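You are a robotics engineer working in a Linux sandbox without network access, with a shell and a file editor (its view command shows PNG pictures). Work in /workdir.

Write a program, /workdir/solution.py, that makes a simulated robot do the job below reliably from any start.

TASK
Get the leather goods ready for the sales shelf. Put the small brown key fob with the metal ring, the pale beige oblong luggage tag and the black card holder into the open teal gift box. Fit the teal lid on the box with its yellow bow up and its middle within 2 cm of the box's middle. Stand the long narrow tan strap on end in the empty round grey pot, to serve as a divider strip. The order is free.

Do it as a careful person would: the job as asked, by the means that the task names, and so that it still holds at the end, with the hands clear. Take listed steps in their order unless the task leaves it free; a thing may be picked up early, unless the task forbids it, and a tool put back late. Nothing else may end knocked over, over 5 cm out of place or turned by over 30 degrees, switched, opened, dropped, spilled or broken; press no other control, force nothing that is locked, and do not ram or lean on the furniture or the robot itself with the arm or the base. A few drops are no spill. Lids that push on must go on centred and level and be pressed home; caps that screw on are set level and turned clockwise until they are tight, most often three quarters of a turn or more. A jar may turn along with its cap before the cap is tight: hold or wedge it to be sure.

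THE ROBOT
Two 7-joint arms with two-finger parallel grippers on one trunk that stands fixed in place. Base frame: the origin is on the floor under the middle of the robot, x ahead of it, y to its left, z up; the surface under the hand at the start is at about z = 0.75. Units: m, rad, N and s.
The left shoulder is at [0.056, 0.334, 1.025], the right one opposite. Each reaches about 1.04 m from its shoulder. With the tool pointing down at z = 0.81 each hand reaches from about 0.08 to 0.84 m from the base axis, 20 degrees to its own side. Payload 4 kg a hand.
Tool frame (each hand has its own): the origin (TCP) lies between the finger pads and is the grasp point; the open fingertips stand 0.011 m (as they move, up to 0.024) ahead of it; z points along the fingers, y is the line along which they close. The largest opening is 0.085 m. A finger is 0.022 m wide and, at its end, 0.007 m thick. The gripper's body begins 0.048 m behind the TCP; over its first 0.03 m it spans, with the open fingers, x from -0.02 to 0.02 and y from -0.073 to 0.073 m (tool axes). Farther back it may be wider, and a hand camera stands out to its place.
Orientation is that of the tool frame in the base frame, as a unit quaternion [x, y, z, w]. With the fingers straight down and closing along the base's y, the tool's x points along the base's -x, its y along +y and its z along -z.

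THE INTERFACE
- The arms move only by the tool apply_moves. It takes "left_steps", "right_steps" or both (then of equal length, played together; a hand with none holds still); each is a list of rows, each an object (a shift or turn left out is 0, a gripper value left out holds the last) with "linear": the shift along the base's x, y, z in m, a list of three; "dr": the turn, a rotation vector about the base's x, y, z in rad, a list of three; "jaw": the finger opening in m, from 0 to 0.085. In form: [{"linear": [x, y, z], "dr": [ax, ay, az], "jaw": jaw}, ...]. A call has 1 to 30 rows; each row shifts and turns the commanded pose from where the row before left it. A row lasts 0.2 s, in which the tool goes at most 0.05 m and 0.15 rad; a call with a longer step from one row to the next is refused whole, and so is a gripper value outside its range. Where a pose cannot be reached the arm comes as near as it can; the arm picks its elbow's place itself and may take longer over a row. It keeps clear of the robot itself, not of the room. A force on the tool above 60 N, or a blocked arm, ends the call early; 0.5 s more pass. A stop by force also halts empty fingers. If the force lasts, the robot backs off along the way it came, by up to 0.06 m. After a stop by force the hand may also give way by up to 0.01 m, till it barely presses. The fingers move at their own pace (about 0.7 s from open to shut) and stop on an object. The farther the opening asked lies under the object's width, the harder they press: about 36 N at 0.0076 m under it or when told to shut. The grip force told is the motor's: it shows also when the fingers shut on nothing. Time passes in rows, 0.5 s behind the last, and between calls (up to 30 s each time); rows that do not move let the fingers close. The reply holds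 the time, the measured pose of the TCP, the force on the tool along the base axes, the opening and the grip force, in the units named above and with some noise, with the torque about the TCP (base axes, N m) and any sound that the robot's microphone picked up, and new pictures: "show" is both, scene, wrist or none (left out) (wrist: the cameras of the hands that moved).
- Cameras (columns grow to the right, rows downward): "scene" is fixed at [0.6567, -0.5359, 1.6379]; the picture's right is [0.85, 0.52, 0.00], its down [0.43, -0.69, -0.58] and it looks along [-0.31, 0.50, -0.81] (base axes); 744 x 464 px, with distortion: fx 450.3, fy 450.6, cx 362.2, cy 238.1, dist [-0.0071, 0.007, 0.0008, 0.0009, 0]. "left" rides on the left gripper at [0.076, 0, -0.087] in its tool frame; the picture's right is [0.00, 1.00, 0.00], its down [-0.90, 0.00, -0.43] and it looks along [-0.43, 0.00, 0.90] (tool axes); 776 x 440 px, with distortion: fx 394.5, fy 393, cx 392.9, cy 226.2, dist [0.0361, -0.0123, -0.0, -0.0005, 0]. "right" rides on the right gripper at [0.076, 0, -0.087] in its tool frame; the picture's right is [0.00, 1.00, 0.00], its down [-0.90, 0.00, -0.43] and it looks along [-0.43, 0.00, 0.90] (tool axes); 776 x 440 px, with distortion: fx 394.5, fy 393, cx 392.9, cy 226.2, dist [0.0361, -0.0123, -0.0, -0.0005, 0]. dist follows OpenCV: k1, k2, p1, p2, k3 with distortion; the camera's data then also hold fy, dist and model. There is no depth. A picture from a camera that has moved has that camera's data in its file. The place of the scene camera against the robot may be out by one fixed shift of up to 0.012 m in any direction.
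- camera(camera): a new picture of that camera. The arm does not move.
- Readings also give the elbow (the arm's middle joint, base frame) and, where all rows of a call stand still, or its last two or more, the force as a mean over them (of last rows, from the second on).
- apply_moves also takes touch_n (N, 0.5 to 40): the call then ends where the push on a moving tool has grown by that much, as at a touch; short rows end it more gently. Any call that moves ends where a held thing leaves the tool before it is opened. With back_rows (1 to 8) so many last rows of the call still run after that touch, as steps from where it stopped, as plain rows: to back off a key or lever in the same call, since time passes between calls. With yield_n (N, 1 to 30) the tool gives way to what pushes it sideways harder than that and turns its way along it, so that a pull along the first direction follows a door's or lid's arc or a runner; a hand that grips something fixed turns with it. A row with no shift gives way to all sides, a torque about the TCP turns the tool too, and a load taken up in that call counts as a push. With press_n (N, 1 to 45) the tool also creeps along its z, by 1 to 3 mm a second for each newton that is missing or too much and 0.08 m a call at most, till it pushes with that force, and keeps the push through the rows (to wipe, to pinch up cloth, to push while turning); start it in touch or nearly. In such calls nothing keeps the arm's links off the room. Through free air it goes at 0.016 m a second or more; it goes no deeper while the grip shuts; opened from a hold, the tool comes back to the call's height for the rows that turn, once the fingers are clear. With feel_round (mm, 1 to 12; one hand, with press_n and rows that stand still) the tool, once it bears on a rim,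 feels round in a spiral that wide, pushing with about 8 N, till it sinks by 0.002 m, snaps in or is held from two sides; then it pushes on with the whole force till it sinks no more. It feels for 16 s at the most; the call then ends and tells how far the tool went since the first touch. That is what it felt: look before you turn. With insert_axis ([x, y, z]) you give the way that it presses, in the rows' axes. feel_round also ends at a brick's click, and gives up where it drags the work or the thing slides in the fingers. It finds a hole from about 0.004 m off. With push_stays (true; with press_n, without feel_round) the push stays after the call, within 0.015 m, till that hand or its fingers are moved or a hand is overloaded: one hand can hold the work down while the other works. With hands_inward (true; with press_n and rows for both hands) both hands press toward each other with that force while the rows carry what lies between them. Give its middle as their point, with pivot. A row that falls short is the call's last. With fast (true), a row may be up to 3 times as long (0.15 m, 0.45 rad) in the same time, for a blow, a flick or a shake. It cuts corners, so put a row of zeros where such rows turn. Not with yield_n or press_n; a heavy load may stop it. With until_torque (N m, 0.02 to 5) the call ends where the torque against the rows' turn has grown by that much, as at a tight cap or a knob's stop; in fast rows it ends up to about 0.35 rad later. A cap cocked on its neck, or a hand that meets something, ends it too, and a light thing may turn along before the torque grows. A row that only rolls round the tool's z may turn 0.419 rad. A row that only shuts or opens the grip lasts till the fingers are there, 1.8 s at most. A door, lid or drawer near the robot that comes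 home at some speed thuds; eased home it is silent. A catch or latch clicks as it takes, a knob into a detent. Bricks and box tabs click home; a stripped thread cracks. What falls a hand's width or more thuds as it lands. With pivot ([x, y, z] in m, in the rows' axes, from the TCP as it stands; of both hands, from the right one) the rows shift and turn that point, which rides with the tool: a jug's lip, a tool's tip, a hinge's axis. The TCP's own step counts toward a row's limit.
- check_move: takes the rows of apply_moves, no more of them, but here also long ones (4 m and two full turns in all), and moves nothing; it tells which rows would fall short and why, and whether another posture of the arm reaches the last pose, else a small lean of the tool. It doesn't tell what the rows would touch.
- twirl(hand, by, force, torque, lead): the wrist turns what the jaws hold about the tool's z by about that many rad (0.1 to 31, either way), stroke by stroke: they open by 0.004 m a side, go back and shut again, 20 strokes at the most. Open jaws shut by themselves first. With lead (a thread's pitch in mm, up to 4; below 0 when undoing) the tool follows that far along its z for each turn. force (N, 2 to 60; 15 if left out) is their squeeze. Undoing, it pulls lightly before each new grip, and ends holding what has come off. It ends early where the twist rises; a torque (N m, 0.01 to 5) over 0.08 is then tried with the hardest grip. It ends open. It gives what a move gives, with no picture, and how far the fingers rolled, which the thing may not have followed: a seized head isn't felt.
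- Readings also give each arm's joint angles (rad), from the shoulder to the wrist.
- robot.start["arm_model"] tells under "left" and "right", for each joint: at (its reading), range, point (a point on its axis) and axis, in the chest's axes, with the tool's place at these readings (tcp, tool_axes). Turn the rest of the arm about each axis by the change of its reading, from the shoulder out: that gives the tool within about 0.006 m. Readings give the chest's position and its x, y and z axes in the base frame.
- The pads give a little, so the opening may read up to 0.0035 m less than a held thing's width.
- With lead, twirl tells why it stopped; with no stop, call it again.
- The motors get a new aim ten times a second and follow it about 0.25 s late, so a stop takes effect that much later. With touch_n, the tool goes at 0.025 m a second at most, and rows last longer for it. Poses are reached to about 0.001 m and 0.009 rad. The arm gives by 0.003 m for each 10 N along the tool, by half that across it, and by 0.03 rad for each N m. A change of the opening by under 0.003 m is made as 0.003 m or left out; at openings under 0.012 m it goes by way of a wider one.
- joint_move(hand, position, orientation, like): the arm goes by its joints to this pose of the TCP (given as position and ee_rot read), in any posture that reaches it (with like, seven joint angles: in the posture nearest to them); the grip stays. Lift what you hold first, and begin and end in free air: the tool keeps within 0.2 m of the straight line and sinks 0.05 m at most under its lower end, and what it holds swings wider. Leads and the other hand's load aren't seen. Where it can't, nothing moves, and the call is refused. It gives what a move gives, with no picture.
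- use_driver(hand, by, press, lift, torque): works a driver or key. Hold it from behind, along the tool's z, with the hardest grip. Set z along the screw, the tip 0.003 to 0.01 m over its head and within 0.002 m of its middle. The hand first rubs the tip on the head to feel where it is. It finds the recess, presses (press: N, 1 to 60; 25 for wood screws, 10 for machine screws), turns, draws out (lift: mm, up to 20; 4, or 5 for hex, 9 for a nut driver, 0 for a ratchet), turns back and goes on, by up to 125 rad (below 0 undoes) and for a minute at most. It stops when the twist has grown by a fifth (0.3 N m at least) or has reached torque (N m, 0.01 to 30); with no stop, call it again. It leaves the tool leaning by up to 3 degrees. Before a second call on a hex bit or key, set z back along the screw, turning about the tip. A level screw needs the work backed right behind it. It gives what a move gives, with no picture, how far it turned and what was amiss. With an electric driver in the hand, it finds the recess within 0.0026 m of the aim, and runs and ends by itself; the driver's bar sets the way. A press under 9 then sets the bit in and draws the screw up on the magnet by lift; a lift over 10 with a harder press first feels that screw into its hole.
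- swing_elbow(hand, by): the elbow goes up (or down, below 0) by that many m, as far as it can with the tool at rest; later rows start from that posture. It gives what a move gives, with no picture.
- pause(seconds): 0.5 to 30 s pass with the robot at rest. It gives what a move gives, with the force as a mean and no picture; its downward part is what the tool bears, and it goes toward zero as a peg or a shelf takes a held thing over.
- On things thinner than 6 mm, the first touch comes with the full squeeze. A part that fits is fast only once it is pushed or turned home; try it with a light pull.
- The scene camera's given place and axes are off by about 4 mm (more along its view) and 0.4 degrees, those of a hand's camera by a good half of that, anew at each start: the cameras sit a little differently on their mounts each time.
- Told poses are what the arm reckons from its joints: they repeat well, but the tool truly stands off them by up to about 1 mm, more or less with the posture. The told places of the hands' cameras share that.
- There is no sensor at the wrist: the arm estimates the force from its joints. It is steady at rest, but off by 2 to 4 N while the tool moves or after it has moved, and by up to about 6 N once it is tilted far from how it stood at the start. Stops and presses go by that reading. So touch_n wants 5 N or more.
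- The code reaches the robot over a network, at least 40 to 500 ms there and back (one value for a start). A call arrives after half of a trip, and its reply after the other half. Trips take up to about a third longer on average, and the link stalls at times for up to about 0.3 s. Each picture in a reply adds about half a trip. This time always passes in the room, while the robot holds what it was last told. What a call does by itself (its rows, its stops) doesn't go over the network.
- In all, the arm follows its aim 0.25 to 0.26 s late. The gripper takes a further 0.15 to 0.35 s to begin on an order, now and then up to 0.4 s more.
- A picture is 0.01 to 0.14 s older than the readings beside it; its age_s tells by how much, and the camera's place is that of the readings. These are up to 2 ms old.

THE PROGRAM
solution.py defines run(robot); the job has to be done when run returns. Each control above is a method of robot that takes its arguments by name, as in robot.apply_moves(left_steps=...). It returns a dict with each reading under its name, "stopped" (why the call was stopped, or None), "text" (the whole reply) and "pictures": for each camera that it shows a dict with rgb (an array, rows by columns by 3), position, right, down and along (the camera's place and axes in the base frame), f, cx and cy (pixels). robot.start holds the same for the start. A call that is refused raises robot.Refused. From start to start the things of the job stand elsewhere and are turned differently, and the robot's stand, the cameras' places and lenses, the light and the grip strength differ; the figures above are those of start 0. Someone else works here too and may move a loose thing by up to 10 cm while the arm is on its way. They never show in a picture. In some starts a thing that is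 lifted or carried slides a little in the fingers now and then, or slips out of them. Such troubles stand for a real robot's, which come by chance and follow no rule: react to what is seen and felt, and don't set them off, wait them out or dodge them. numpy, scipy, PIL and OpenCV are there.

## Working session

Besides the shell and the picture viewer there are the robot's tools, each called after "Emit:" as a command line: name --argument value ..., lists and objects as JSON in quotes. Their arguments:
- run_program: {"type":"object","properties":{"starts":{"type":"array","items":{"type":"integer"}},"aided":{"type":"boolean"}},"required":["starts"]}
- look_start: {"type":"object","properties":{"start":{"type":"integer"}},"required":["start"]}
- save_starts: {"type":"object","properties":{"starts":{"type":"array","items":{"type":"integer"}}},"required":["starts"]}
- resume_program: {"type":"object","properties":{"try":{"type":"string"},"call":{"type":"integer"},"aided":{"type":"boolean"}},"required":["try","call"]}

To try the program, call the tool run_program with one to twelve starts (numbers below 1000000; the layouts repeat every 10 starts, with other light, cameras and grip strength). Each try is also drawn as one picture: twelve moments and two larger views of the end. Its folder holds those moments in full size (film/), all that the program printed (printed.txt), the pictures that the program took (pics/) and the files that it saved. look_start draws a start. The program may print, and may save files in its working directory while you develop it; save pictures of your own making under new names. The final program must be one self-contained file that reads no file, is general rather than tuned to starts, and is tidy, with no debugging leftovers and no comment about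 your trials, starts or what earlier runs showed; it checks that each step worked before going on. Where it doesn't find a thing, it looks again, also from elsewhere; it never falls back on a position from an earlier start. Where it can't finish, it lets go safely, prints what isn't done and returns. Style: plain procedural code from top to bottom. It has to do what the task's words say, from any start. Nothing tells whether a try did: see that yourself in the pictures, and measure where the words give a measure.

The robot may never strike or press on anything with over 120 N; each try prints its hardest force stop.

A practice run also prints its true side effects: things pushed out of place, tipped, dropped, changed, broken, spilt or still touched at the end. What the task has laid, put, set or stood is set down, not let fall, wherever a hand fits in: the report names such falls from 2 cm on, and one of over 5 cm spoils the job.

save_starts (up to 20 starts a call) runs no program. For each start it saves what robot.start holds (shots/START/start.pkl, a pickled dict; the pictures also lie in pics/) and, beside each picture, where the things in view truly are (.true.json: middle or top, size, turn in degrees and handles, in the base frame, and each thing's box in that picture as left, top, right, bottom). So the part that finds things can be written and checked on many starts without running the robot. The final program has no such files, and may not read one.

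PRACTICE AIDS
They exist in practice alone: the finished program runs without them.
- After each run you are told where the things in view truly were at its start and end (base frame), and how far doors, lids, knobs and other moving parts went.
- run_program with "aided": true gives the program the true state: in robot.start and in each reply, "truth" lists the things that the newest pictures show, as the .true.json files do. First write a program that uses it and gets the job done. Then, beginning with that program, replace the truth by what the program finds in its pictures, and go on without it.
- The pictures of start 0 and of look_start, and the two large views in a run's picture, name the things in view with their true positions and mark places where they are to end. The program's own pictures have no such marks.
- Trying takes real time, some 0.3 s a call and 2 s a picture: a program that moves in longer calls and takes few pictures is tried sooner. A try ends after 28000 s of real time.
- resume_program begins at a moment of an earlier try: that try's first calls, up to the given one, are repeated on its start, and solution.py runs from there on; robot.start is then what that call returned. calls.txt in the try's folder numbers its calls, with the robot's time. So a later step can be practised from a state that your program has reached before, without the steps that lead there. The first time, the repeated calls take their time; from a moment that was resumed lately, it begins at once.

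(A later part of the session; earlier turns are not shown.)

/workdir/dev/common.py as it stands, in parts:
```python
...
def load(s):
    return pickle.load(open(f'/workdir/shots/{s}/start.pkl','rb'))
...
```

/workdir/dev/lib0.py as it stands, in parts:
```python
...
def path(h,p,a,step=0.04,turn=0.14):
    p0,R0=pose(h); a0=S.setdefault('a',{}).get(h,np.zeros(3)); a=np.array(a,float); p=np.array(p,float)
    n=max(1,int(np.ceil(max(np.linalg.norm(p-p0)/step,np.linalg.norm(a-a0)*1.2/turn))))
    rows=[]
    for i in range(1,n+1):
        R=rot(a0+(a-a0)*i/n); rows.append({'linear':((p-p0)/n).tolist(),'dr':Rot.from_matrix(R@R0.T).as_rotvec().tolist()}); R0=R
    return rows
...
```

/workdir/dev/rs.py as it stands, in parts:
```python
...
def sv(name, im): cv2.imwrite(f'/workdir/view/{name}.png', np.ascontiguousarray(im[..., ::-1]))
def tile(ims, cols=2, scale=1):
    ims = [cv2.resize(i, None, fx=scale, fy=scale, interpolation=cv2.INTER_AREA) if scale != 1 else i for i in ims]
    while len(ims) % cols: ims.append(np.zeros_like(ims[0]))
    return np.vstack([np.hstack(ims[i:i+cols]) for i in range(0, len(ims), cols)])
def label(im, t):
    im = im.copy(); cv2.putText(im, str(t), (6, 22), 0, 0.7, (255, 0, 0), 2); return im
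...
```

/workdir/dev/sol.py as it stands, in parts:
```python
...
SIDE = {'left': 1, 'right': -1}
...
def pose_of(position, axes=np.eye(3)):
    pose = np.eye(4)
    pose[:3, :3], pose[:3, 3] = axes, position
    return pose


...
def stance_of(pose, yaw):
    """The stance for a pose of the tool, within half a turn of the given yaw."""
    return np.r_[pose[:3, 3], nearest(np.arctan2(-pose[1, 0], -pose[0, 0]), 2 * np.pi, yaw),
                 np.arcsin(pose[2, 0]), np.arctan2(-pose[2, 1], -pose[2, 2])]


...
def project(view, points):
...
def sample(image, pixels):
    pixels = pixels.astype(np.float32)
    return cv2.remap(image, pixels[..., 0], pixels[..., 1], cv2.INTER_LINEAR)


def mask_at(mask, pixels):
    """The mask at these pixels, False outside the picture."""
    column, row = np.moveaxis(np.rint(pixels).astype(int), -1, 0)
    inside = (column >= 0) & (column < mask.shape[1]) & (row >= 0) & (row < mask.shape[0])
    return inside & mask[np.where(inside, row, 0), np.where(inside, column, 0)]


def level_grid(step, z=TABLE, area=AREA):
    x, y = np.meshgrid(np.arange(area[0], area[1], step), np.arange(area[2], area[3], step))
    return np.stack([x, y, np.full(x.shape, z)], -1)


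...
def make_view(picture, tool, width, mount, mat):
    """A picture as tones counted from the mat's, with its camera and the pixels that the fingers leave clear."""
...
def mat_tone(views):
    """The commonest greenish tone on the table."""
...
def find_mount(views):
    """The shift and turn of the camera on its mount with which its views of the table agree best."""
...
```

```bash
cd /workdir && sed -n 930,1389p dev/sol.py
```

```text
def slides(job, hand, name):
    """Ways to slide a flat piece with the lowest edge of the shut fingertips, best first, as (cost, stance, shift)."""
    fist, tips, stack, found = hand_points(0), patch(0.011, 0.006, fingertip(0), 2, 2), stack_of(job, name), []
    tried = [stance for stance, _ in vain_slides(job, name)]
    for cost, shift in slide_shifts(job, hand, name)[:8]:
        spot = pressing_spot(job, name, shift)
        for turned in np.arange(0.4, 4.4, 0.2):
            for lean in ((0, 0), (0.3, 0), (-0.3, 0), (0, 0.55), (0, -0.55)):
                angles = wrist_yaw(hand, spot, turned), *lean
                corners = carry(stance_pose(np.r_[0, 0, 0, angles]), tips)
                stance = np.r_[spot - corners[corners[:, 2] < corners[:, 2].min() + 0.001].mean(0), angles]
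                placed = carry(stance_pose(stance), fist)
                placed = np.vstack([placed, placed + shift / 2, placed + shift])
                free = room(job, placed, stack)
                if free > 0.002:
                    found.append((cost - 20 * min(free, 0.015) + abs(sum(lean)) / 3 + abs(turned - 1.9) / 50
                                  + risk(job, placed) + failures(tried, stance, 0.5) / 2, stance, shift))
    return sorted(found, key=lambda slide: slide[0])


def placing_yaw(job, hand, position):
    """The yaw at which the load was taken, or the nearest that leaves the wrist room to turn at this position."""
    return np.clip(job['loads'][hand]['from'][3], *sorted(wrist_yaw(hand, position, turned) for turned in (1.7, 4.5)))


def loaded_points(job, hand):
    load = job['loads'][hand]
    return np.vstack([hand_points(GRIPS[load['name']]['width']), carry(load['held'], THINGS[load['name']]['body'])])


def hazard(job, hand, path):
    """A cost for carrying the load along the path. Every step counts: the more, the higher it is and the less open
    and within reach the table on which the load would land if it slipped."""
    name, held = job['loads'][hand]['name'], job['loads'][hand]['held']
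    places = swept(path, held[None, :3, 3])
    lengths, heights = np.linalg.norm(np.diff(places, axis=0), axis=2) + 0.001, places[1:, :, 2] - TABLE
    scatter = THINGS[name]['half'][0] + 0.2 * heights[..., None]
    ring = np.vstack([circle(0.5, 0, 6), circle(1, 0, 12)])[:, :3] * scatter
    ground = (places[1:] + ring - heights[..., None] * UP).reshape(-1, 3)
    far = np.min([np.hypot(*from_shoulder(either, ground)[:, :2].T) for either in SIDE], 0) > REACH
    tall = gaps(job['where'], ground, [*GOODS, *FACES, 'strap', name]) < 0.005
    taken = ~is_open(job, ground, [name]) + 2 * (tall | far)
    return np.sum(lengths * (0.02 + 0.6 * heights + taken.reshape(len(lengths), -1).mean(1, keepdims=True)))


def within_stretch(hand, path, shortest=0.27, longest=0.73):
    stretch = np.linalg.norm(from_shoulder(hand, swept(path, [-0.31 * UP])), axis=-1)
    return shortest < stretch.min() and stretch.max() < longest


def routes(job, hand, ending):
    """Paths that lift the load and carry it level to the stances of the ending, best first, as (cost, path)."""
    start, found = job['aim'][hand], []
    first = at_height(start, ending[0][2])
    way = ending[0] - first
    aside = heading(np.arctan2(way[1], way[0]) + np.pi / 2)
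    cost = hazard(job, hand, [start, first]) + hazard(job, hand, ending[:1] + ending[:-1])
    for share in (0.1, 0.3, 0.5, 0.7, 0.9):
        for offset in np.arange(-0.24, 0.25, 0.03):
            leg = [first, shifted(first + share * way, aside * offset), ending[0]]
            if abs(offset) < 0.02 + np.linalg.norm(way[:2]) and within_stretch(hand, leg):
                found.append((cost + hazard(job, hand, leg), leg[:2] + ending))
    return sorted(found, key=lambda route: route[0])


def is_clear(job, hand, path):
    """Whether the hand and its load pass the known things, and go low only where the table is open."""
    points, skip = swept(path, loaded_points(job, hand)).reshape(-1, 3), [job['loads'][hand]['name']]
    low = points[points[:, 2] < TABLE + 0.07]
    return room(job, points, skip) > 0.01 and (not len(low) or is_open(job, low, skip).mean() > 0.9)


def midway_stance(job, hand):
    """The stance that sets the load down on open table, where both hands have room and a short way to it."""
    start, name, found = job['aim'][hand], job['loads'][hand]['name'], []
    points = carry(stance_pose(start), loaded_points(job, hand))
    for place in lattice(np.arange(0.34, 0.66, 0.02), np.arange(-0.24, 0.25, 0.02), [start[2]]):
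        placed = points + place - start[:3]
        spans = [np.hypot(*from_shoulder(either, place)[:2]) for either in SIDE]
        surroundings = is_open(job, place + patch(0.09, 0.09, 0, 9, 9), [name]).mean()
        if max(spans) < REACH - 0.03 and room(job, placed, [name]) > 0.02:
            found.append((max(spans) - 2 * surroundings, np.r_[place, start[3:]]))
    return min(found, key=lambda spot: spot[0], default=(0, start))[1]


def box_entry(job, hand):
    """The stance in which the fingers and their load stand on the box's floor, along its diagonal.
    Fingers that are too wide apart for that go in square to the walls, as deep as they fit."""
    name, held = job['loads'][hand]['name'], job['loads'][hand]['held']
    box, width, found = job['where']['box'], GRIPS[name]['width'] + 0.007, []
    whole, wide = hand_points(width), width > 0.075
    points = np.vstack([whole[whole[:, 2] > fingertip(width) - 0.095], carry(held, THINGS[name]['body'])])
    middle = nearest(yaw_of(box) + (0 if wide else np.pi / 4), np.pi / 2, placing_yaw(job, hand, box[:3, 3]))
    for yaw in [middle] if wide else middle + np.arange(-0.12, 0.13, 0.02):
        inside = points @ stance_pose(np.r_[0, 0, 0, yaw, 0, 0])[:3, :3].T @ box[:3, :3]
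        low, high = inside.min(0), inside.max(0)
        height = RIM - TABLE - 0.031 + fingertip(width) if wide else FLOOR - low[2]
        found.append(((high - low)[:2].max(), np.r_[carry(box, [*-(low + high)[:2] / 2, height]), yaw, 0, 0]))
    return min(found, key=lambda entry: entry[0])[1]


def over_box(job, hand):
    return shifted(box_entry(job, hand), (RIM + 0.02 - TABLE - FLOOR) * UP)


def box_entries(job, hand):
    """Endings that bring the load broadside over the middle of a wall, and turn it only over the box's mouth."""
    entry, above, found = box_entry(job, hand), over_box(job, hand), []
    outside = 0.085 + THINGS[job['loads'][hand]['name']]['half'][1]
    for way in yaw_of(job['where']['box']) + np.arange(4) * np.pi / 2:
        square = np.r_[above[:3], nearest(way + np.pi / 2, np.pi, entry[3]), 0, 0]
        found.append([shifted(square, heading(way) * outside), square, above, entry])
    return found


def pot_entries(job, hand):
    """Endings that bring the held strap to a spot near the pot, turn it upright about its foot and stand it in
    there, leaning a little away from the hand."""
    pot, points, found = job['where']['pot'][:3, 3], loaded_points(job, hand), []
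    ends = carry(job['loads'][hand]['held'], [[-0.065, 0, 0.0015], [0.065, 0, 0.0015]])
    foot, head = sorted(ends, key=lambda end: end[0])
    level, upright = job['aim'][hand][4], np.pi / 2 - 0.2 - np.arctan2(foot[2] - head[2], head[0] - foot[0])
    inward = -heading(wrist_yaw(hand, pot, 0))
    for yaw in wrist_yaw(hand, pot, np.arange(1.0, 5.4, 0.3)):
        for spot in (-0.056 * heading(yaw), 0.12 * inward, 0.22 * inward):
            for height in (0.035, 0.14):
                ending = []
                for away, z, share in ((1, height, 0), (1, max(height, 0.06), 0.25), (1, max(height, 0.1), 0.5),
                                       (0.55, 0.105, 0.75), (0, 0.1, 1), (0, FLOOR + 0.001, 1)):
                    place = pot - 0.004 * heading(yaw) + away * spot + UP * z
                    stance = np.r_[place, yaw, level + share * (upright - level), 0]
                    ending.append(shifted(stance, -stance_pose(stance)[:3, :3] @ foot))
                free = room(job, carry(stance_pose(ending[-1]), points), ['strap', 'pot'])
                if free > 0.012 and within_stretch(hand, ending[-2:], 0.32, 0.68) and within_stretch(hand, ending):
                    found.append(ending)
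    return found


# ---------------------------------------------------------------- taking and putting

def lower(job, hand, stance, beyond):
    """Go straight down to the stance and at most so far beyond it, until the hand feels a touch; an early touch
    counts only if it comes again. Returns how far above the stance it stopped, or infinity if it left the line."""
    for _ in range(3):
        start = at_height(job['aim'][hand], stance[2] + 0.012)
        if job['aim'][hand][2] <= start[2] or move(job, hand, start, step=0.005, touch=7):
            move(job, hand, at_height(start, stance[2] - beyond), step=0.002, touch=6)
        early = touched(job) and job['aim'][hand][2] > stance[2] + 0.003
        if not early or not move(job, hand, shifted(job['aim'][hand], -0.005 * UP), step=0.002, touch=7):
            break
    gap = tool_pose(job, hand)[:3, 3] - stance[:3]
    return gap[2] if np.hypot(*gap[:2]) < 0.006 else np.inf


def make_room(job, hand, name, height=0.01):
    """Slide a flat piece to open table under the shut fingertips, if they meet it below this height."""
    job['failed'] = []
    for _, stance, shift in slides(job, hand, name)[:12]:
        above, end = at_height(stance, CLEAR - 0.03), shifted(stance, shift)
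        if in_reach(job, hand, [above, stance, end, at_height(end, CLEAR)]):
            job['slid'].append((job['where'][name][:3, 3], stance, shift))
            if travel(job, hand, above, 0.0) and lower(job, hand, stance, 0.008) < height:
                pressing = shifted(job['aim'][hand], -0.0025 * UP)
                move(job, hand, pressing)
                move(job, hand, shifted(pressing, shift), step=0.005)
                job['where'][name] = pose_of(shift) @ job['where'][name]
            rise(job, hand)
            return


def in_fingers(view, name, held):
    """The held thing's pose in the tool frame as the view shows it, or None if it has shifted far."""
    pose, quality, _ = fit_thing(view, name, view['tool'] @ held, GRIPPED if name == 'lid' else LYING,
                                 (0.009, 0.005, 0.003, 0.002) if name == 'lid' else (0.007, 0.004))
    now = np.linalg.inv(view['tool']) @ pose
    change = np.linalg.inv(held) @ now
    steady = np.linalg.norm(change[:3, 3]) < 0.014 and Rotation.from_matrix(change[:3, :3]).magnitude() < 0.1
    return now if quality > 0.5 and steady else None


def close_on(job, hand, name, stance):
    """Lower the open fingers round the thing, make sure that it is between them and shut them. True if they hold it."""
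    grip, pose = GRIPS[name], job['where'][name]
    if not travel(job, hand, at_height(stance, max(CLEAR - 0.03, stance[2] + 0.05)), grip['open']):
        return False
    raised = lower(job, hand, stance, 0.006)
    if raised > 0.009:
        return False
    pose = pose_of(UP * raised) @ pose if raised > 0.002 and name != 'lid' else pose
    seen, quality, visible = fit_thing(past_tall_things(job, look(job, hand), name), name, pose, reaches=(0.005, 0.003))
    if visible < 0.4:
        seen = pose
    elif quality < 0.3 or np.any(abs(carry(np.linalg.inv(pose), seen[:3, 3])[:2]) > (0.007, 0.004)):
        return False
    advance = (fingertip(grip['width']) - fingertip(grip['open'])) * np.cos(stance[4])
    move(job, hand, shifted(job['aim'][hand], UP * (advance + (0.001 if grip['z'] else -0.0005))))
    set_jaw(job, hand, 0.0)
    held = np.linalg.inv(tool_pose(job, hand)) @ seen
    held[1, 3] = 0
    job['loads'][hand] = {'name': name, 'from': job['aim'][hand], 'held': held}
    job['moved'].add(name)
    return holds(job, hand, name)


def take(job, name, target):
    """Grip the thing where it lies. Returns the hand that has it, if that hand can bring it to the target."""
    before, hand = job['where'][name][:3, 3], choose_hand(job, name, target)
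    rest(job, other(hand))
    rest(job, hand)
    stance = choose_grasp(job, hand, name)
    view = look_over(job, hand, name, wrist_yaw(hand, before, 1) if stance is None else stance[3])
    found = (view is not None or search(job, name)) and name in job['where']
    if not found or np.linalg.norm(job['where'][name][:3, 3] - before) > 0.03:
        return None
    stance = choose_grasp(job, hand, name)
    if stance is None:
        if name != 'lid':
            make_room(job, hand, name)
    elif not close_on(job, hand, name, stance):
        job['failed'].append(stance)
    elif span(job, hand, target) > REACH > span(job, other(hand), target):
        hand_over(job, hand)
    else:
        return hand
    return None


def bring(job, hand, endings):
    """Carry the load in one go, by the best route that is clear and in reach, to the last stance but one of an ending.
    Returns that ending's last stance if the hand got there."""
    start = job['aim'][hand]
    choices = [routes(job, hand, ending) for ending in endings if is_clear(job, hand, ending[:-1])]
    for choice in sorted(filter(None, choices), key=lambda choice: choice[0][0]):
        path = next((path for _, path in choice[:12] if is_clear(job, hand, path[:3])), None)
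        if path is not None and in_reach(job, hand, path):
            lift = shifted(start, 0.007 * UP), shifted(start, 0.02 * UP)
            return path[-1] if move(job, hand, *lift, *path[:-1]) else None
    job['failed'].append(start)
    return None


def hand_over(job, hand):
    """Carry the load to where the other hand can take it; that is then its place to be put back."""
    stance = midway_stance(job, hand)
    if bring(job, hand, [[shifted(stance, (RIM + 0.02 - TABLE) * UP), stance]]) is not None:
        job['loads'][hand]['from'] = stance


def let_go(job, hand, width):
    """Open the fingers so far and lift the hand clear. The load is noted as lying under the hand."""
    load = job['loads'].pop(hand)
    pose = tool_pose(job, hand) @ load['held']
    job['where'][load['name']] = flat_pose(np.r_[pose[:2, 3], TABLE], yaw_of(pose))
    set_jaw(job, hand, width)
    rise(job, hand)


def put_back(job, hand):
    """Set down what the hand still has where it was taken from."""
    load, height = job['loads'][hand], max(CLEAR, job['aim'][hand][2])
    for stance in (job['aim'][hand], load['from'], load['from']):
        if grips(job, hand) and np.linalg.norm(job['aim'][hand][:2] - load['from'][:2]) > 0.005:
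            move(job, hand, at_height(stance, height))
            settle(job, hand)
    if grips(job, hand):
        lower(job, hand, load['from'], 0.004)
    let_go(job, hand, min(0.085, opening(job, hand) + 0.012))


def look_past_load(job, hand, stance):
    """From the stance, measure how the load lies in the fingers and where the box stands. The load is put back if
    the box has gone, or if it is the lid and hangs askew. True if all is as expected."""
    load, before = job['loads'][hand], job['where']['box']
    if np.linalg.norm(job['aim'][hand] - stance) > 0.003:
        rise(job, hand, stance[2])
        move(job, hand, stance)
    view = look(job, hand)
    held = in_fingers(view, load['name'], load['held'])
    if not holds(job, hand, load['name']) or (held is None and load['name'] == 'lid'):
        put_back(job, hand)
        return False
    if held is not None:
        load['held'] = held
    view = hide(view, carry(view['tool'] @ load['held'], THINGS[load['name']]['body']), 3)
    pose, quality, visible = fit_thing(view, 'box', before)
    if quality > 0.35 and visible > 0.15:
        job['where']['box'] = pose
    elif not notice(job, view, 'box', 0.4):
        put_back(job, hand)
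        search(job, 'box')
        return False
    return np.linalg.norm(job['where']['box'][:3, 3] - before[:3, 3]) < 0.01


def home_in(job, hand, stance, step=0.04, touch=None):
    """Go to the stance and make up for what the arm is then off by. True if the hand got there."""
    if not move(job, hand, stance, step=step, touch=touch):
        return False
    settle(job, hand)
    return move(job, hand, stance)


def lay_in_box(job, hand):
    """Set the hand's load down on what is in the box."""
    name = job['loads'][hand]['name']
    for most in (0.012, 0.012, 0.012, 0.025, 0.04, 0.05):
        if hand in job['loads'] and look_past_load(job, hand, over_box(job, hand)):
            stance = shifted(box_entry(job, hand), 0.01 * UP)
            if home_in(job, hand, over_box(job, hand)) and lower(job, hand, stance, 0.014) < most:
                let_go(job, hand, GRIPS[name]['width'] + 0.007)


def hand_at(job, name):
    return min(SIDE, key=lambda hand: np.linalg.norm(job['aim'][hand][:2] - job['where'][name][:2, 3]))


def lies_in_box(job, name):
    """Whether the piece's colour shows in the box, seen from above."""
    hand = hand_at(job, 'box')
    view = look_over(job, hand, 'box', job['aim'][hand][3])
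    if view is None and search(job, 'box'):
        view = look_over(job, hand, 'box', job['aim'][hand][3])
    if view is None:
        return False
    if THINGS[name]['colour'] == 'black':
        return np.mean(light_at(view, carry(job['where']['box'], patch(0.058, 0.058, FLOOR, 40, 40))) < -1.15) > 0.15
    mouth = project(view, carry(job['where']['box'], patch(0.057, 0.057, RIM - TABLE, 50, 50)))
    return mask_at(coloured(view, THINGS[name]['colour']), mouth).mean() > 14 * np.prod(THINGS[name]['half'])


def pack(job, name):
    hand = take(job, name, 'box')
    if hand and bring(job, hand, box_entries(job, hand)) is not None:
        lay_in_box(job, hand)


def lid_stance(job, hand, z, offset=(0, 0)):
    """The stance that holds the lid level and square over the box, with its lower edge at the height z."""
    box, tool = job['where']['box'], np.linalg.inv(job['loads'][hand]['held'])
    middle, yaw = np.r_[carry(box, [*offset, 0])[:2], z], placing_yaw(job, hand, box[:3, 3])
    stances = [stance_of(flat_pose(middle, yaw_of(box) + quarter * np.pi / 2) @ tool, yaw) for quarter in range(4)]
    return min(stances, key=lambda stance: abs(stance[3] - yaw))


def lid_lookout(job, hand):
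    """The stance from which the camera sees the box's rim under the held lid."""
    stance = lid_stance(job, hand, RIM + 0.09)
    return drawn_in(hand, shifted(stance, heading(stance[3]) * 0.012))


def fit_lid(job, hand):
    """Lower the held lid over the rim and press it home. Where it catches on the rim, lift it and aim anew."""
    for offset in ((0, 0), (0, 0), (0, 0), (0.001, 0.001), (-0.001, -0.001), (0.001, -0.001), (-0.001, 0.001)):
        if hand not in job['loads'] or not look_past_load(job, hand, lid_lookout(job, hand)):
            continue
        stance = lid_stance(job, hand, RIM + 0.004, offset)
        seat = stance[2] - 0.004 - LID_DEPTH
        if move(job, hand, shifted(stance, 0.025 * UP)) and home_in(job, hand, stance, 0.005, 6):
            move(job, hand, at_height(stance, seat - 0.006), step=0.002, touch=5)
        if job['reading']['stopped'] and tool_pose(job, hand)[2, 3] < seat + LID_DEPTH / 2:
            move(job, hand, shifted(job['aim'][hand], -0.004 * UP), step=0.002)
            move(job, hand, shifted(job['aim'][hand], 0.004 * UP), step=0.002)
            let_go(job, hand, GRIPS['lid']['open'])


def lid_is_on(job, name):
    """Whether the lid sits level on the box, all the way down."""
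    hand = hand_at(job, 'box')
    if name not in job['where'] or (look_over(job, hand, name, job['aim'][hand][3]) is None and not search(job, name)):
        return False
    lid = job['where'][name]
    return abs(lid[2, 3] - RIM + LID_DEPTH) < 0.005 and lid[2, 2] > np.cos(0.06)


def close_box(job, name):
    hand = take(job, name, 'box')
    if hand and bring(job, hand, [[lid_lookout(job, hand), lid_stance(job, hand, RIM - LID_DEPTH)]]) is not None:
        fit_lid(job, hand)


def set_in_pot(job, hand, stance):
    """Lower the upright strap to the stance; let go if it got there and the pot's dark inside shows round its foot."""
    if lower(job, hand, stance, 0) < 0.008:
        bottom = carry(job['where']['pot'], patch(0.018, 0.018, FLOOR, 12, 12))
        if np.mean(light_at(look(job, hand), bottom) < -1.6) > 0.5:
            let_go(job, hand, 0.05)
    rise(job, hand, TABLE + 0.26)


def strap_stands(job, name):
    """Whether the strap shows in the pot's dark mouth, seen from above."""
    pot, hand = job['where']['pot'], hand_at(job, 'pot')
    mouth = patch(0.03, 0.03, THINGS['pot']['height'], 31, 31)
    mouth = carry(pot, mouth[np.hypot(*mouth[:, :2].T) < 0.029])
    for yaw in wrist_yaw(hand, pot[:3, 3], np.array([2.6, 1.6, 0.6])):
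        view = look_down(job, hand, pot[:3, 3] - 0.05 * heading(yaw), yaw)
        shown = mask_at(coloured(view, 'shaded tan'), project(view, mouth)).mean()
        if shown > 0.02 and np.mean(light_at(view, mouth) < -1.3) > 0.15:
            return True
    return False


def stand_strap(job, name):
    hand = choose_hand(job, 'pot', name)
    if look_over(job, hand, 'pot', wrist_yaw(hand, job['where']['pot'][:3, 3], 1.2)) is None and not search(job, 'pot'):
        return
    hand = take(job, name, 'pot')
    stance = bring(job, hand, pot_entries(job, hand)) if hand else None
    if stance is not None:
        set_in_pot(job, hand, stance)


def achieve(job, name, target, step, check):
    """Repeat a step, as long as the thing and its target can be found, until the check shows it there. True if so."""
    job['failed'] = []
    for _ in range(24):
        if not all(thing in job['where'] or search(job, thing) for thing in (target, name)):
            break
        step(job, name)
        for hand in list(job['loads']):
            put_back(job, hand)
        if name in FACES:
            name = next((face for face in FACES if face in job['where']), name)
        if name in job['moved'] and near(job, name, target) and check(job, name):
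            return True
        if name not in job['where']:
            break
    return target in job['where'] and check(job, name)


def run(robot):
    job = {
        'robot': robot, 'reading': robot.start,
        'aim': {}, 'loads': {},                         # for each hand: its commanded stance and what it holds
        'mount': {}, 'mat': {},                         # for each camera: its offset and the tone of the mat
        'survey': [], 'surveyed': {}, 'table': False,   # the first views, the poses in them, the map of bare table
        'where': {}, 'moved': set(),                    # the things' poses, and those that a hand has gripped
        'failed': [], 'slid': []}                       # the grasps that failed and the slides made
    undone = [*GOODS, 'lid', 'strap']
    for hand in SIDE:
        job['aim'][hand] = stance_of(tool_pose(job, hand), 0)
    try:
        survey(job)
        for name in GOODS:
            if achieve(job, name, 'box', pack, lies_in_box):
                undone.remove(name)
        if achieve(job, 'lid', 'box', close_box, lid_is_on):
            undone.remove('lid')
        if achieve(job, 'strap', 'pot', stand_strap, strap_stands):
            undone.remove('strap')
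    except robot.Refused as refusal:
        print('The robot refused a move:', refusal)
    for hand in list(job['loads']):
        put_back(job, hand)
    for hand in SIDE:
        rest(job, hand)
    if undone:
        print('Not in place:', ', '.join(undone))
    else:
        print('The goods are in the closed box and the strap stands in the pot.')
```

```bash
cd /workdir && cat dev/build.sh; cat dev/wrap.py | head -120; cat dev/rs.py; ls dev; ls runs/032_start504/pics | head -20; cat runs/032_start504/pics/$(ls runs/032_start504/pics | grep json | sed -n 8p)
```

```text
#!/bin/sh
cd /workdir && cat dev/sol.py dev/wrap.py > solution.py && python -c "import ast;ast.parse(open('solution.py').read())"


# ================= development logging (not part of the final program)
import pickle as _pk, traceback as _tb
np.set_printoptions(precision=4, suppress=True, linewidth=200)
_L = {'log': open('log.txt', 'w'), 'shots': [], 'T': {}, 'depth': 0, 'job': None, 'n': 0}
_TN = {'key fob': 'leather key fob', 'luggage tag': 'leather luggage tag', 'strap': 'leather strap', 'card holder': 'plain card holder', 'lid': 'box lid', 'box': 'gift box', 'pot': 'brush pot'}
def _say(*a):
    j = _L['job']; print('%5.0f' % (j['reading']['t'] if j else 0), ' ' * _L['depth'], *a, file=_L['log'], flush=True)
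def _f(v):
    if isinstance(v, np.ndarray) and v.shape == (4, 4):
        e = Rotation.from_matrix(v[:3, :3]).as_euler('ZYX', degrees=True); return 'P(%.4f %.4f %.4f|%.1f %.1f %.1f)' % (*v[:3, 3], *e)
    if isinstance(v, np.ndarray): return '[' + ' '.join('%.4g' % x for x in np.round(v.ravel()[:8], 4)) + ']'
    if isinstance(v, dict) or callable(v): return ''
    if isinstance(v, (tuple, list)): return '(' + ' '.join(_f(x) for x in v[:4]) + ')'
    if isinstance(v, (float, np.floating)): return '%.4g' % v
    return str(v)
def _why():
    r = _L['job']['reading']; s = r['stopped']
    if s and 'force on the tool changed' in s: return 'touch'
    return 'STOP ' + s[:160] if s else 'SHORT ' + ' '.join(' '.join(l for l in r['text'].split('\n') if not l.startswith(('t:', 'left_', 'right_', 'chest'))).split())[:260] + str(r['left_joint angles']) + str(r['right_joint angles'])
def _wrap(name, pre=False, when=lambda r: True):
    f = globals()[name]
    def g(*a, **k):
        if a and isinstance(a[0], dict) and 'robot' in a[0]: _L['job'] = a[0]
        if pre: _say('>', name, *[_f(x) for x in a if name != 'bring']); _L['depth'] += 1
        try: r = f(*a, **k)
        finally: _L['depth'] -= pre
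        if when(r): _say('<' if pre else '=', name, *([] if pre else [_f(x) for x in (a[:2] + a[-1:] if name == 'move' else a[2:] if name == 'find_stray' else a)]), '->', _f(r), *([_why(), _f(_L['job']['aim'][a[1]])] if name == 'move' else []))
        return r
    globals()[name] = g
_snapshot = snapshot
def snapshot(job, hand):
    aim = job['aim'][hand]; settle(job, hand); r = job['robot'].camera(camera=hand); pic = r['pictures'][hand]
    T = {n: t for n, m in _TN.items() for t in r.get('truth') or [] if t['name'] == m and 'centre' in t}
    p = dict(pic); p['png'] = cv2.imencode('.png', p.pop('rgb'))[1]
    _L['shots'].append({'pic': p, 'hand': hand, 'tool': tool_pose(job, hand), 'w': opening(job, hand), 'T': T, 'where': dict(job['where']), 'load': dict(job['loads'].get(hand, {}))})
    ch = {n: t for n, t in T.items() if n not in _L['T'] or np.abs(np.subtract(t['centre'], _L['T'][n]['centre'])).max() > .0015 or abs(t['yaw'] - _L['T'][n]['yaw']) > 1.5 or t['tilt'] != _L['T'][n]['tilt']}
    _L['T'].update(ch)
    _say('shot', len(_L['shots']) - 1, hand, _f(job['aim'][hand]), 'off', _f(np.round((job['aim'][hand] - aim)[:3] * 1000, 1)), 'w', opening(job, hand), 'J', _f(np.round(job['reading'][hand + '_joint angles'], 1)), *['TRUE %s %s y%d t%d' % (n, t['centre'], t['yaw'], t['tilt']) for n, t in ch.items()])
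    return pic, tool_pose(job, hand), opening(job, hand)
_fit = fit_thing
def fit_thing(view, name, pose, *a, **k):
    r = _fit(view, name, pose, *a, **k)
    if not _L.get('quiet'): _say('fit', name, _f(r))
    return r
_sightings = sightings
def sightings(*a, **k):
    _L['quiet'] = True; r = _sightings(*a, **k); _L['quiet'] = False
    if r and len(_L['shots']) > 10 and a[1] not in ('box', 'pot'): _say('sight', a[1], *[_f(x) for x in r[:2]])
    return r
for _n in ('search', 'make_room', 'put_back', 'pack', 'close_box', 'stand_strap', 'bring', 'hand_over', 'set_in_pot'): _wrap(_n, True)
for _n in ('lower', 'in_fingers', 'choose_grasp', 'lid_is_on', 'strap_stands', 'lies_in_box', 'take', 'close_on', 'achieve'): _wrap(_n)
_wrap('move', when=lambda r: not r and _why() != 'touch'); _wrap('find_stray'); _wrap('in_reach', when=lambda r: not r); _wrap('holds', when=lambda r: not r)
_mv = move
def move(job, hand, *path, **k):
    if len(path) > 2: _say('path', hand, len(steps_along([job['aim'][hand], *path])), 'rows', *[_f(np.round(p[:5], 2)) for p in path[2:6]], '..', _f(np.round(path[-1][:5], 2)))
    r = _mv(job, hand, *path, **k)
    if len(path) > 2: _say('off', _f(np.round((tool_pose(job, hand)[:3, 3] - path[-1][:3]) * 1000, 1)))
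    return r
_run = run
def run(robot):
    try: _run(robot)
    except Exception: _say(_tb.format_exc()); raise
    finally:
        j = _L['job']; _pk.dump({'shots': _L['shots'], 'mount': j['mount'], 'mat': j['mat'], 'where': j['where']}, open('shots.pkl', 'wb'))
import sys, pickle, importlib, numpy as np, cv2
sys.path.insert(0,'/workdir/dev')
import sol
from sol import *
np.set_printoptions(precision=4, suppress=True, linewidth=200)
class Run:
    def __init__(s, name):
        s.d = pickle.load(open(f'/workdir/runs/{name}/shots.pkl','rb')); s.shots = s.d['shots']
    def rgb(s, i): return cv2.imdecode(s.shots[i]['pic']['png'], 1)
    def view(s, i):
        sh = s.shots[i]; p = dict(sh['pic']); p['rgb'] = s.rgb(i)
        return sol.make_view(p, sh['tool'], sh['w'], s.d['mount'][sh['hand']], s.d['mat'][sh['hand']])
def sv(name, im): cv2.imwrite(f'/workdir/view/{name}.png', np.ascontiguousarray(im[..., ::-1]))
def tile(ims, cols=2, scale=1):
    ims = [cv2.resize(i, None, fx=scale, fy=scale, interpolation=cv2.INTER_AREA) if scale != 1 else i for i in ims]
    while len(ims) % cols: ims.append(np.zeros_like(ims[0]))
    return np.vstack([np.hstack(ims[i:i+cols]) for i in range(0, len(ims), cols)])
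def label(im, t):
    im = im.copy(); cv2.putText(im, str(t), (6, 22), 0, 0.7, (255, 0, 0), 2); return im
def draw(im, view, pts, col=(255,0,255), r=1):
    for p in sol.project(view, pts): cv2.circle(im, (int(round(p[0]*16)), int(round(p[1]*16))), r*16, col, -1, cv2.LINE_AA, 4)
    return im
if __name__ == '__main__':
    r = Run(sys.argv[1]); ids = [int(a) for a in sys.argv[2:]]
    sv('s', tile([label(r.rgb(i), i) for i in ids], 2 if len(ids) < 7 else 3, 1 if len(ids) < 7 else 0.66))
def edges(im,v,name,pose,reach):
    e,t,a,pm,vis,f=find_edges(v,THINGS[name],pose,reach)
    draw(im,v,carry(pose,e),(255,0,255),1)
    for p in t[f]: cv2.circle(im,(int(p[0]),int(p[1])),1,(255,255,0),-1)
    return im
def shot_before(run,pat):
    import re
    last=None; out=[]
    for l in open(f'/workdir/runs/{run}/log.txt'):
        m=re.search(r' shot (\d+)',l)
        if m: last=int(m.group(1))
        elif re.search(pat,l): out.append((last,l.strip()))
    return out
bres.sh
build.sh
buildi.sh
cal.pkl
cal0.py
col0.py
common.py
d9v.py
data9.py
drops.py
e1.py
e10.py
e2.py
e3.py
e4.py
e5.py
e6.py
e7.py
e8.py
e9.py
e_a.py
e_b.py
e_c.py
ed1.py
ev.py
find.pkl
inj.py
inject.py
jb.py
lib0.py
opt_box.py
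p1_see.py
rs.py
sol.py
sol_v1.py
sol_v2.py
sol_v3.py
sol_v4.py
sol_v5.py
sol_v6.py
sol_v7.py
sol_v8.py
t1.py
t10.py
t2.py
t3.py
t4.py
t5.py
t6.py
t7.py
t8.py
t9.py
t_find.py
t_mask.py
t_pose.py
t_rep.py
t_room.py
t_size.py
t_v.py
u1.py
u10.py
u11.py
u12.py
u2.py
u3.py
u4.py
u5.py
u6.py
u7.py
u8.py
u9.pkl
u9.py
wrap.py
x1.py
x2.py
x3.py
x4.py
x5.py
x6.py
000_left.json
000_left.png
000_right.json
000_right.png
000_scene.json
000_scene.png
003_left.json
003_left.png
005_right.json
005_right.png
009_left.json
009_left.png
012_right.json
012_right.png
016_left.json
016_left.png
018_right.json
018_right.png
022_left.json
022_left.png
{"position": [0.5368, 0.2707, 1.1872], "right": [-0.0009, -1.0, 0.0036], "down": [-0.9014, 0.0024, 0.4331], "along": [-0.4331, -0.0028, -0.9014], "f": 394.5, "cx": 392.9, "cy": 226.2, "fy": 393.0, "dist": [0.0361, -0.0123, -0.0, -0.0005, 0], "model": "radial", "age_s": 0.054}
```

```bash
cd /workdir && cat > dev/rp.py <<'EOF'
# replay the pictures of a clean try
import sys, glob, json, os, numpy as np, cv2
sys.path.insert(0,'/workdir/dev')
import sol
from sol import *
from rs import sv, tile, label, draw, edges
np.set_printoptions(precision=4, suppress=True, linewidth=200)
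def cam_in_tool(run, hand):
    j=json.load(open(f'/workdir/runs/{run}/pics/000_{hand}.json'))
    return j
class Try:
    def __init__(s, run):
        s.run=run
        s.files=sorted([f for f in glob.glob(f'/workdir/runs/{run}/pics/*.png') if not os.path.basename(f).startswith('000_')], key=lambda f:int(os.path.basename(f).split('_')[0]))
        s.cal=None
    def hand(s,i): return os.path.basename(s.files[i]).split('_')[1][:-4]
    def rgb(s,i): return cv2.imread(s.files[i])[...,::-1].copy()
    def shot(s,i,w=0.085):
        p=json.load(open(s.files[i][:-3]+'json')); p['rgb']=s.rgb(i)
        A=np.array([p['right'],p['down'],p['along']]).T
        a=np.arcsin(0.4331); M=np.array([[0,1,0],[-np.cos(a),0,-np.sin(a)],[-np.sin(a),0,np.cos(a)]]).T
        R=Rotation.from_matrix(A@M.T).as_matrix()
        return p, pose_of(np.array(p['position'])-R@[0.0763,0,-0.087],R), w
    def calibrate(s):
        s.mat={}; s.mount={}
        for h in SIDE:
            ids=[i for i in range(10) if s.hand(i)==h]
            views=[make_view(*s.shot(i),np.zeros(6),np.zeros(3)) for i in ids]
            s.mat[h],s.mount[h]=mat_tone(views),find_mount(views)
        s.cal=True
    def view(s,i,w=0.085):
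        if not s.cal: s.calibrate()
        return make_view(*s.shot(i,w),s.mount[s.hand(i)],s.mat[s.hand(i)])
if __name__=='__main__':
    t=Try(sys.argv[1]); ids=[int(a) for a in sys.argv[2:]]
    for i in ids: print(i, t.hand(i), stance_of(t.shot(i)[1],0))
    sv('s', tile([label(t.rgb(i), i) for i in ids], 2 if len(ids) < 7 else 3, 1 if len(ids) < 7 else 0.66))
EOF
python dev/rp.py 032_start504 10 11 12 13 14 15 16 17 18 19 20 21
```

```text
10 left [ 0.3807  0.0502  1.1486  0.0001  0.0041 -0.0005]
11 left [0.5609 0.0205 1.0992 0.0006 0.0036 0.0041]
12 left [ 0.5211  0.0204  1.0995  3.1406  0.0004 -0.0019]
13 left [ 0.4608  0.3001  1.1185  1.5712  0.0021 -0.    ]
14 left [ 0.3805  0.2996  1.1495  0.0998  0.0042 -0.0015]
15 right [ 0.38   -0.0511  1.1494 -0.0016  0.0062  0.0008]
16 left [0.3506 0.1837 0.9889 0.2895 0.0037 0.003 ]
17 left [0.2827 0.1691 0.9892 0.1978 0.0026 0.0021]
18 left [ 0.3638  0.1147  0.9894  1.7671  0.0057 -0.0033]
19 left [ 0.4188  0.1975  0.9893 -2.9435  0.0022 -0.0015]
20 left [ 0.3377  0.251   0.9894 -1.372  -0.0014 -0.0013]
21 left [ 0.3812  0.0494  1.1499 -0.0014  0.002   0.0073]
```

View /workdir/view/s.png

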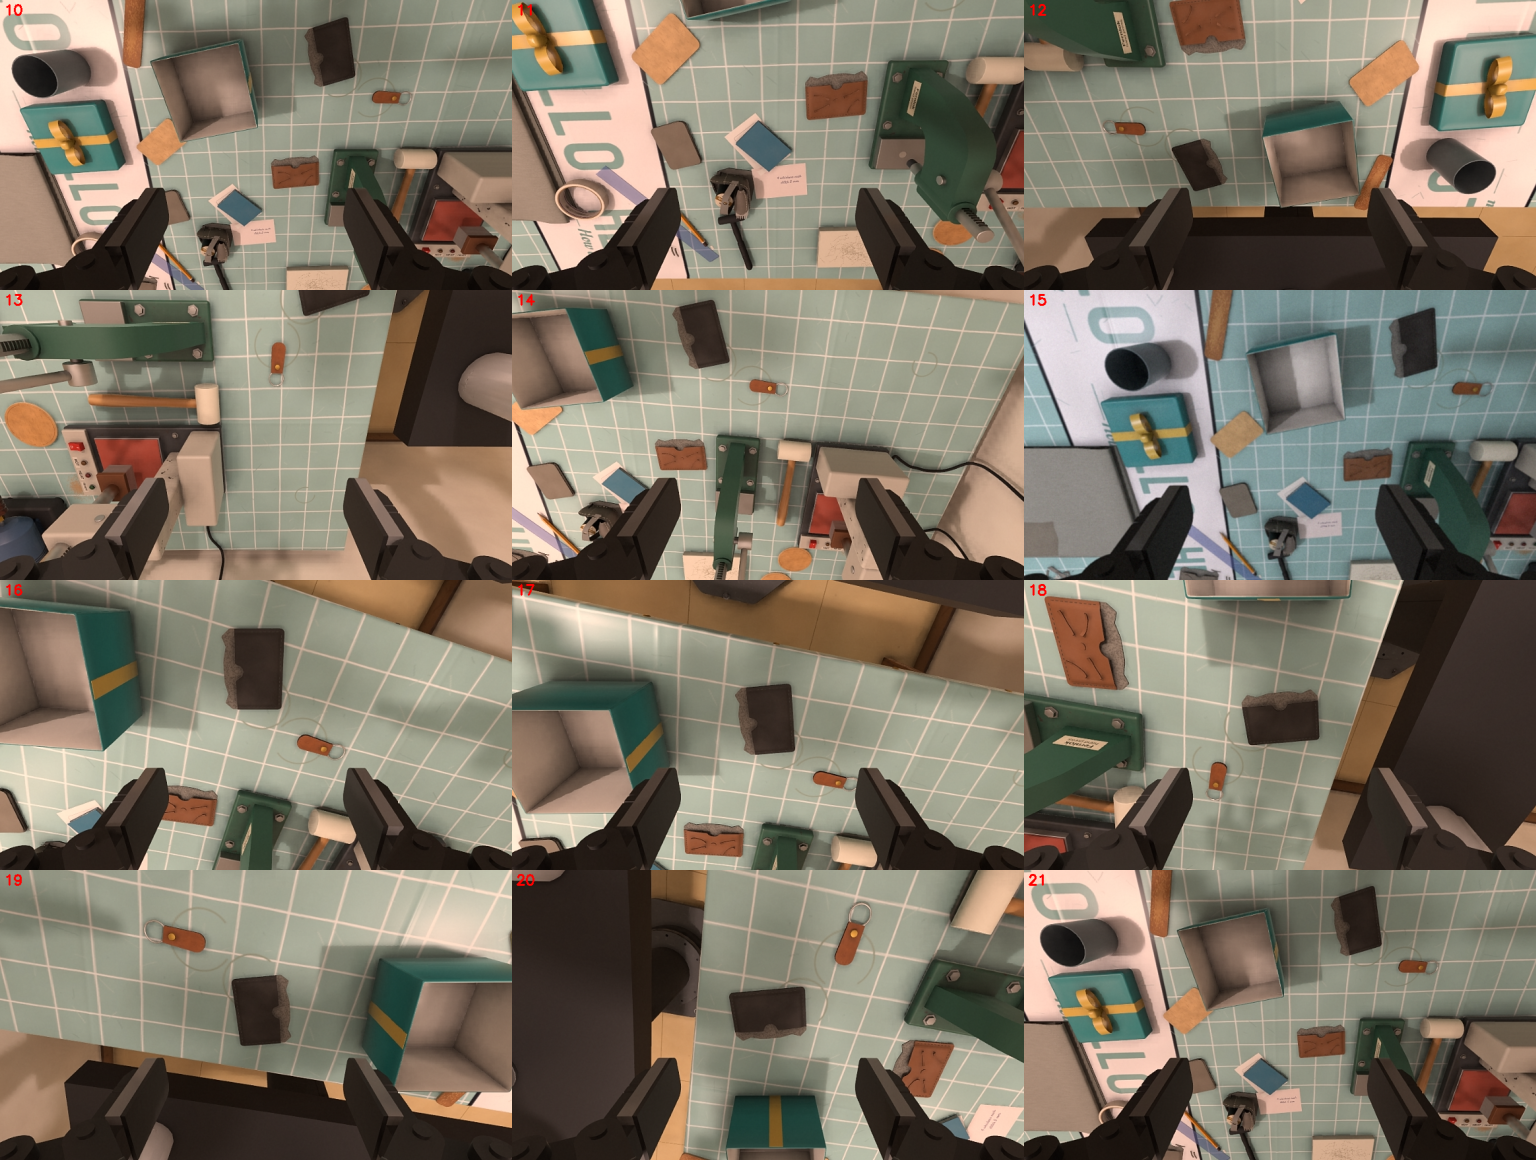

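```bash
cd /workdir && cat > dev/w1.py <<'EOF'
from rp import *
t=Try('032_start504'); t.calibrate(); print(t.mat,t.mount)
for h in SIDE:
    ids=[i for i in range(10) if t.hand(i)==h]
    views=[make_view(*t.shot(i),np.zeros(6),np.zeros(3)) for i in ids]
    T=[]
    for v in views:
        px=project(v,level_grid(0.006)); T.append(sample(v['tone'],px)[mask_at(v['clear'],px)])
    T=np.vstack(T); H,xe,ye=np.histogram2d(T[:,0],T[:,1],[np.arange(-.6,.8,.04),np.arange(-.6,.4,.04)])
    print(h); 
    for k in np.argsort(-H.ravel())[:12]:
        i,j=np.unravel_index(k,H.shape); m=(abs(T[:,0]-xe[i]-.02)<.02)&(abs(T[:,1]-ye[j]-.02)<.02); print('%.2f %.2f'%(xe[i]+.02,ye[j]+.02),int(H[i,j]),np.median(T[m,2]))
EOF
python dev/w1.py; ls shots | wc -l; ls shots | tr '\n' ' '; ls runs | wc -l; cat dev/u9.py; nproc
```

```text
{'left': array([-0.2325, -0.2877,  4.2168], dtype=float32), 'right': array([-0.1797,  0.0067,  5.06  ], dtype=float32)} {'left': array([ 0.0017, -0.0003, -0.0045, -0.0052,  0.0012, -0.0035]), 'right': array([-0.0003, -0.0017,  0.0007, -0.0017,  0.0006,  0.0047])}
left
-0.02 -0.14 11398 4.9397573
-0.02 -0.10 6180 5.15598
0.06 -0.10 2243 5.2478213
0.22 -0.18 1961 4.8570247
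0.02 -0.14 1895 4.963222
0.02 -0.10 1826 5.1978893
0.10 -0.10 1622 5.4197116
0.18 -0.18 1114 4.787692
0.06 -0.14 1050 4.9784946
0.18 -0.14 794 4.8539314
0.14 -0.10 693 5.424658
0.22 -0.14 597 4.4055204
right
-0.18 0.02 6566 5.093115
0.02 0.02 5058 5.3728466
0.02 -0.02 3456 4.976218
0.06 0.02 3128 5.3035355
-0.18 -0.02 2212 4.9911194
-0.14 0.02 2008 5.136909
0.06 -0.02 1600 4.8477993
-0.10 0.02 1590 5.1846466
-0.22 0.02 1045 4.934567
0.02 -0.06 817 4.733302
0.06 -0.06 749 4.477769
-0.06 0.02 745 5.224699
20
0 1 10 11 12 13 14 15 16 17 18 19 2 3 4 5 6 7 8 9 113
from rs import *
import glob, os
from multiprocessing import Pool
names=sorted(os.path.basename(d) for p in ('016','017','018','019','022','031') for d in glob.glob(f'/workdir/runs/{p}_start*') if os.path.exists(d+'/shots.pkl'))
def true_pose(n,t):
    y=np.radians(t['yaw']); P=flat_pose(np.r_[t['centre'][:2],TABLE],y)
    if n=='key fob': P=P@pose_of([0.011,0,0])
    if n in('luggage tag','strap'): P=P@flat_pose([0,0,0],np.pi/2)
    if n=='card holder': P=P@pose_of([0,-0.008,0])
    return P
def one(name):
    r=Run(name); out=[]; T={}
    for s in r.shots[:10][::-1]: T.update(s['T'])
    for i in range(6):
        v=r.view(i)
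        for n in (*GOODS,'strap'):
            if n not in T: continue
            P=true_pose(n,T[n])
            for sc,p in sightings(past_tall_things({'where':r.shots[10]['where']},v,n),n):
                ok=np.linalg.norm(p[:2,3]-P[:2,3])<0.012
                pts=carry(p,THINGS[n]['marks'][0][0]); px=project(v,pts); m=mask_at(v['clear'],px)
                tone=np.median(sample(v['tone'],px[None])[0][m],0)
                out.append((name,i,n,sc,ok,p,tone,mask_at(coloured(v,THINGS[n]['colour']),px)[m].mean()))
    return out
if __name__=='__main__':
    cv2.setNumThreads(1)
    with Pool(4) as p: R=sum(p.map(one,names),[])
    pickle.dump(R,open('u9.pkl','wb')); print(len(names),len(R))
2
```

```bash
cd /workdir && tail -42 runs/032_start506/calls.txt | tr '\n' ';'; N=$(ls runs/032_start506/pics/*.png | wc -l); python dev/rp.py 032_start506 $((N-9)) $((N-8)) $((N-7)) $((N-6)) $((N-5)) $((N-4)); ls shots/0 shots/0/pics; cat shots/0/pics/*left.true.json | head -c 1500
```

```text
237 427.0 s apply_moves;238 428.9 s apply_moves;239 430.2 s pause;240 431.1 s apply_moves;241 435.5 s apply_moves;242 437.0 s apply_moves;243 438.3 s apply_moves;244 440.2 s apply_moves;245 441.8 s apply_moves;246 443.6 s apply_moves;247 444.9 s pause;248 445.1 s camera;249 449.2 s apply_moves;250 450.5 s pause;251 450.7 s camera;252 453.9 s apply_moves;253 454.2 s check_move;254 457.5 s apply_moves;255 458.8 s pause;256 459.0 s camera;257 459.5 s check_move;258 461.1 s apply_moves;259 467.6 s apply_moves;260 470.2 s apply_moves;261 471.4 s pause;262 471.6 s camera;263 472.7 s apply_moves;264 474.5 s apply_moves;265 476.7 s check_move;266 482.2 s apply_moves;267 486.3 s apply_moves;268 488.5 s apply_moves;269 489.7 s pause;270 489.9 s camera;271 491.7 s apply_moves;272 493.3 s apply_moves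;273 494.6 s apply_moves;274 498.5 s apply_moves;275 499.8 s pause;276 500.1 s camera;277 503.2 s apply_moves;278 506.7 s joint_move;41 right [ 0.5401  0.0996  0.9897 -3.0194  0.      0.003 ]
42 right [ 0.7132 -0.2334  0.9898 -1.0605 -0.0065  0.0015]
43 right [ 0.3686 -0.1197  0.9895 -2.9826 -0.0059  0.001 ]
44 right [ 0.4087 -0.1157  0.7738 -2.9902 -0.2634 -0.0012]
45 right [ 0.7326 -0.2347  0.8714  2.1201  1.1075  0.0085]
46 right [ 0.7094 -0.2129  0.9881 -2.4586 -0.0046  0.0015]
shots/0:
pics
start.pkl

shots/0/pics:
000_left.json
000_left.png
000_left.true.json
000_right.json
000_right.png
000_right.true.json
000_scene.json
000_scene.png
000_scene.true.json
{"time_s": 0.0, "things": [{"name": "leather key fob", "centre": [0.583, 0.253, 0.753], "size": [0.073, 0.027, 0.007], "yaw": -170.0, "tilt": 0, "foot_top_z": [0.75, 0.757], "box": [398, 224, 422, 270]}, {"name": "gift box", "top": [0.482, 0.11, 0.754], "size": [0.124, 0.124], "yaw": -161.0}, {"name": "leather luggage tag", "centre": [0.448, -0.125, 0.751], "size": [0.06, 0.1, 0.003], "yaw": 32.0, "tilt": 0, "foot_top_z": [0.75, 0.753], "box": [55, 109, 148, 189]}, {"name": "plain card holder", "centre": [0.461, 0.365, 0.753], "size": [0.102, 0.075, 0.007], "yaw": 125.0, "tilt": 0, "foot_top_z": [0.75, 0.757], "box": [454, 117, 550, 205]}, {"name": "box lid", "centre": [0.645, -0.113, 0.776], "size": [0.139, 0.139, 0.052], "yaw": -92.0, "tilt": 0, "foot_top_z": [0.75, 0.802], "box": [76, 241, 209, 338]}, {"name": "gift box", "centre": [0.482, 0.11, 0.798], "size": [0.131, 0.131, 0.097], "yaw": -161.0, "tilt": 0, "foot_top_z": [0.75, 0.847], "box": [192, 111, 365, 274]}, {"name": "leather strap", "centre": [0.505, -0.003, 0.751], "size": [0.03, 0.13, 0.003], "yaw": 85.0, "tilt": 0, "foot_top_z": [0.75, 0.753], "box":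 [194, 141, 230, 242]}, {"name": "brush pot", "top": [0.492, -0.356, 0.754], "size": [0.044, 0.044], "yaw": -87.0}, {"name": "brush pot", "centre": [0.492, -0.356, 0.792], "size": [0.064, 0.064, 0.085], "yaw": -87.0, "tilt": 0, "foot_top_z": [0.75, 0.835]}]}
```

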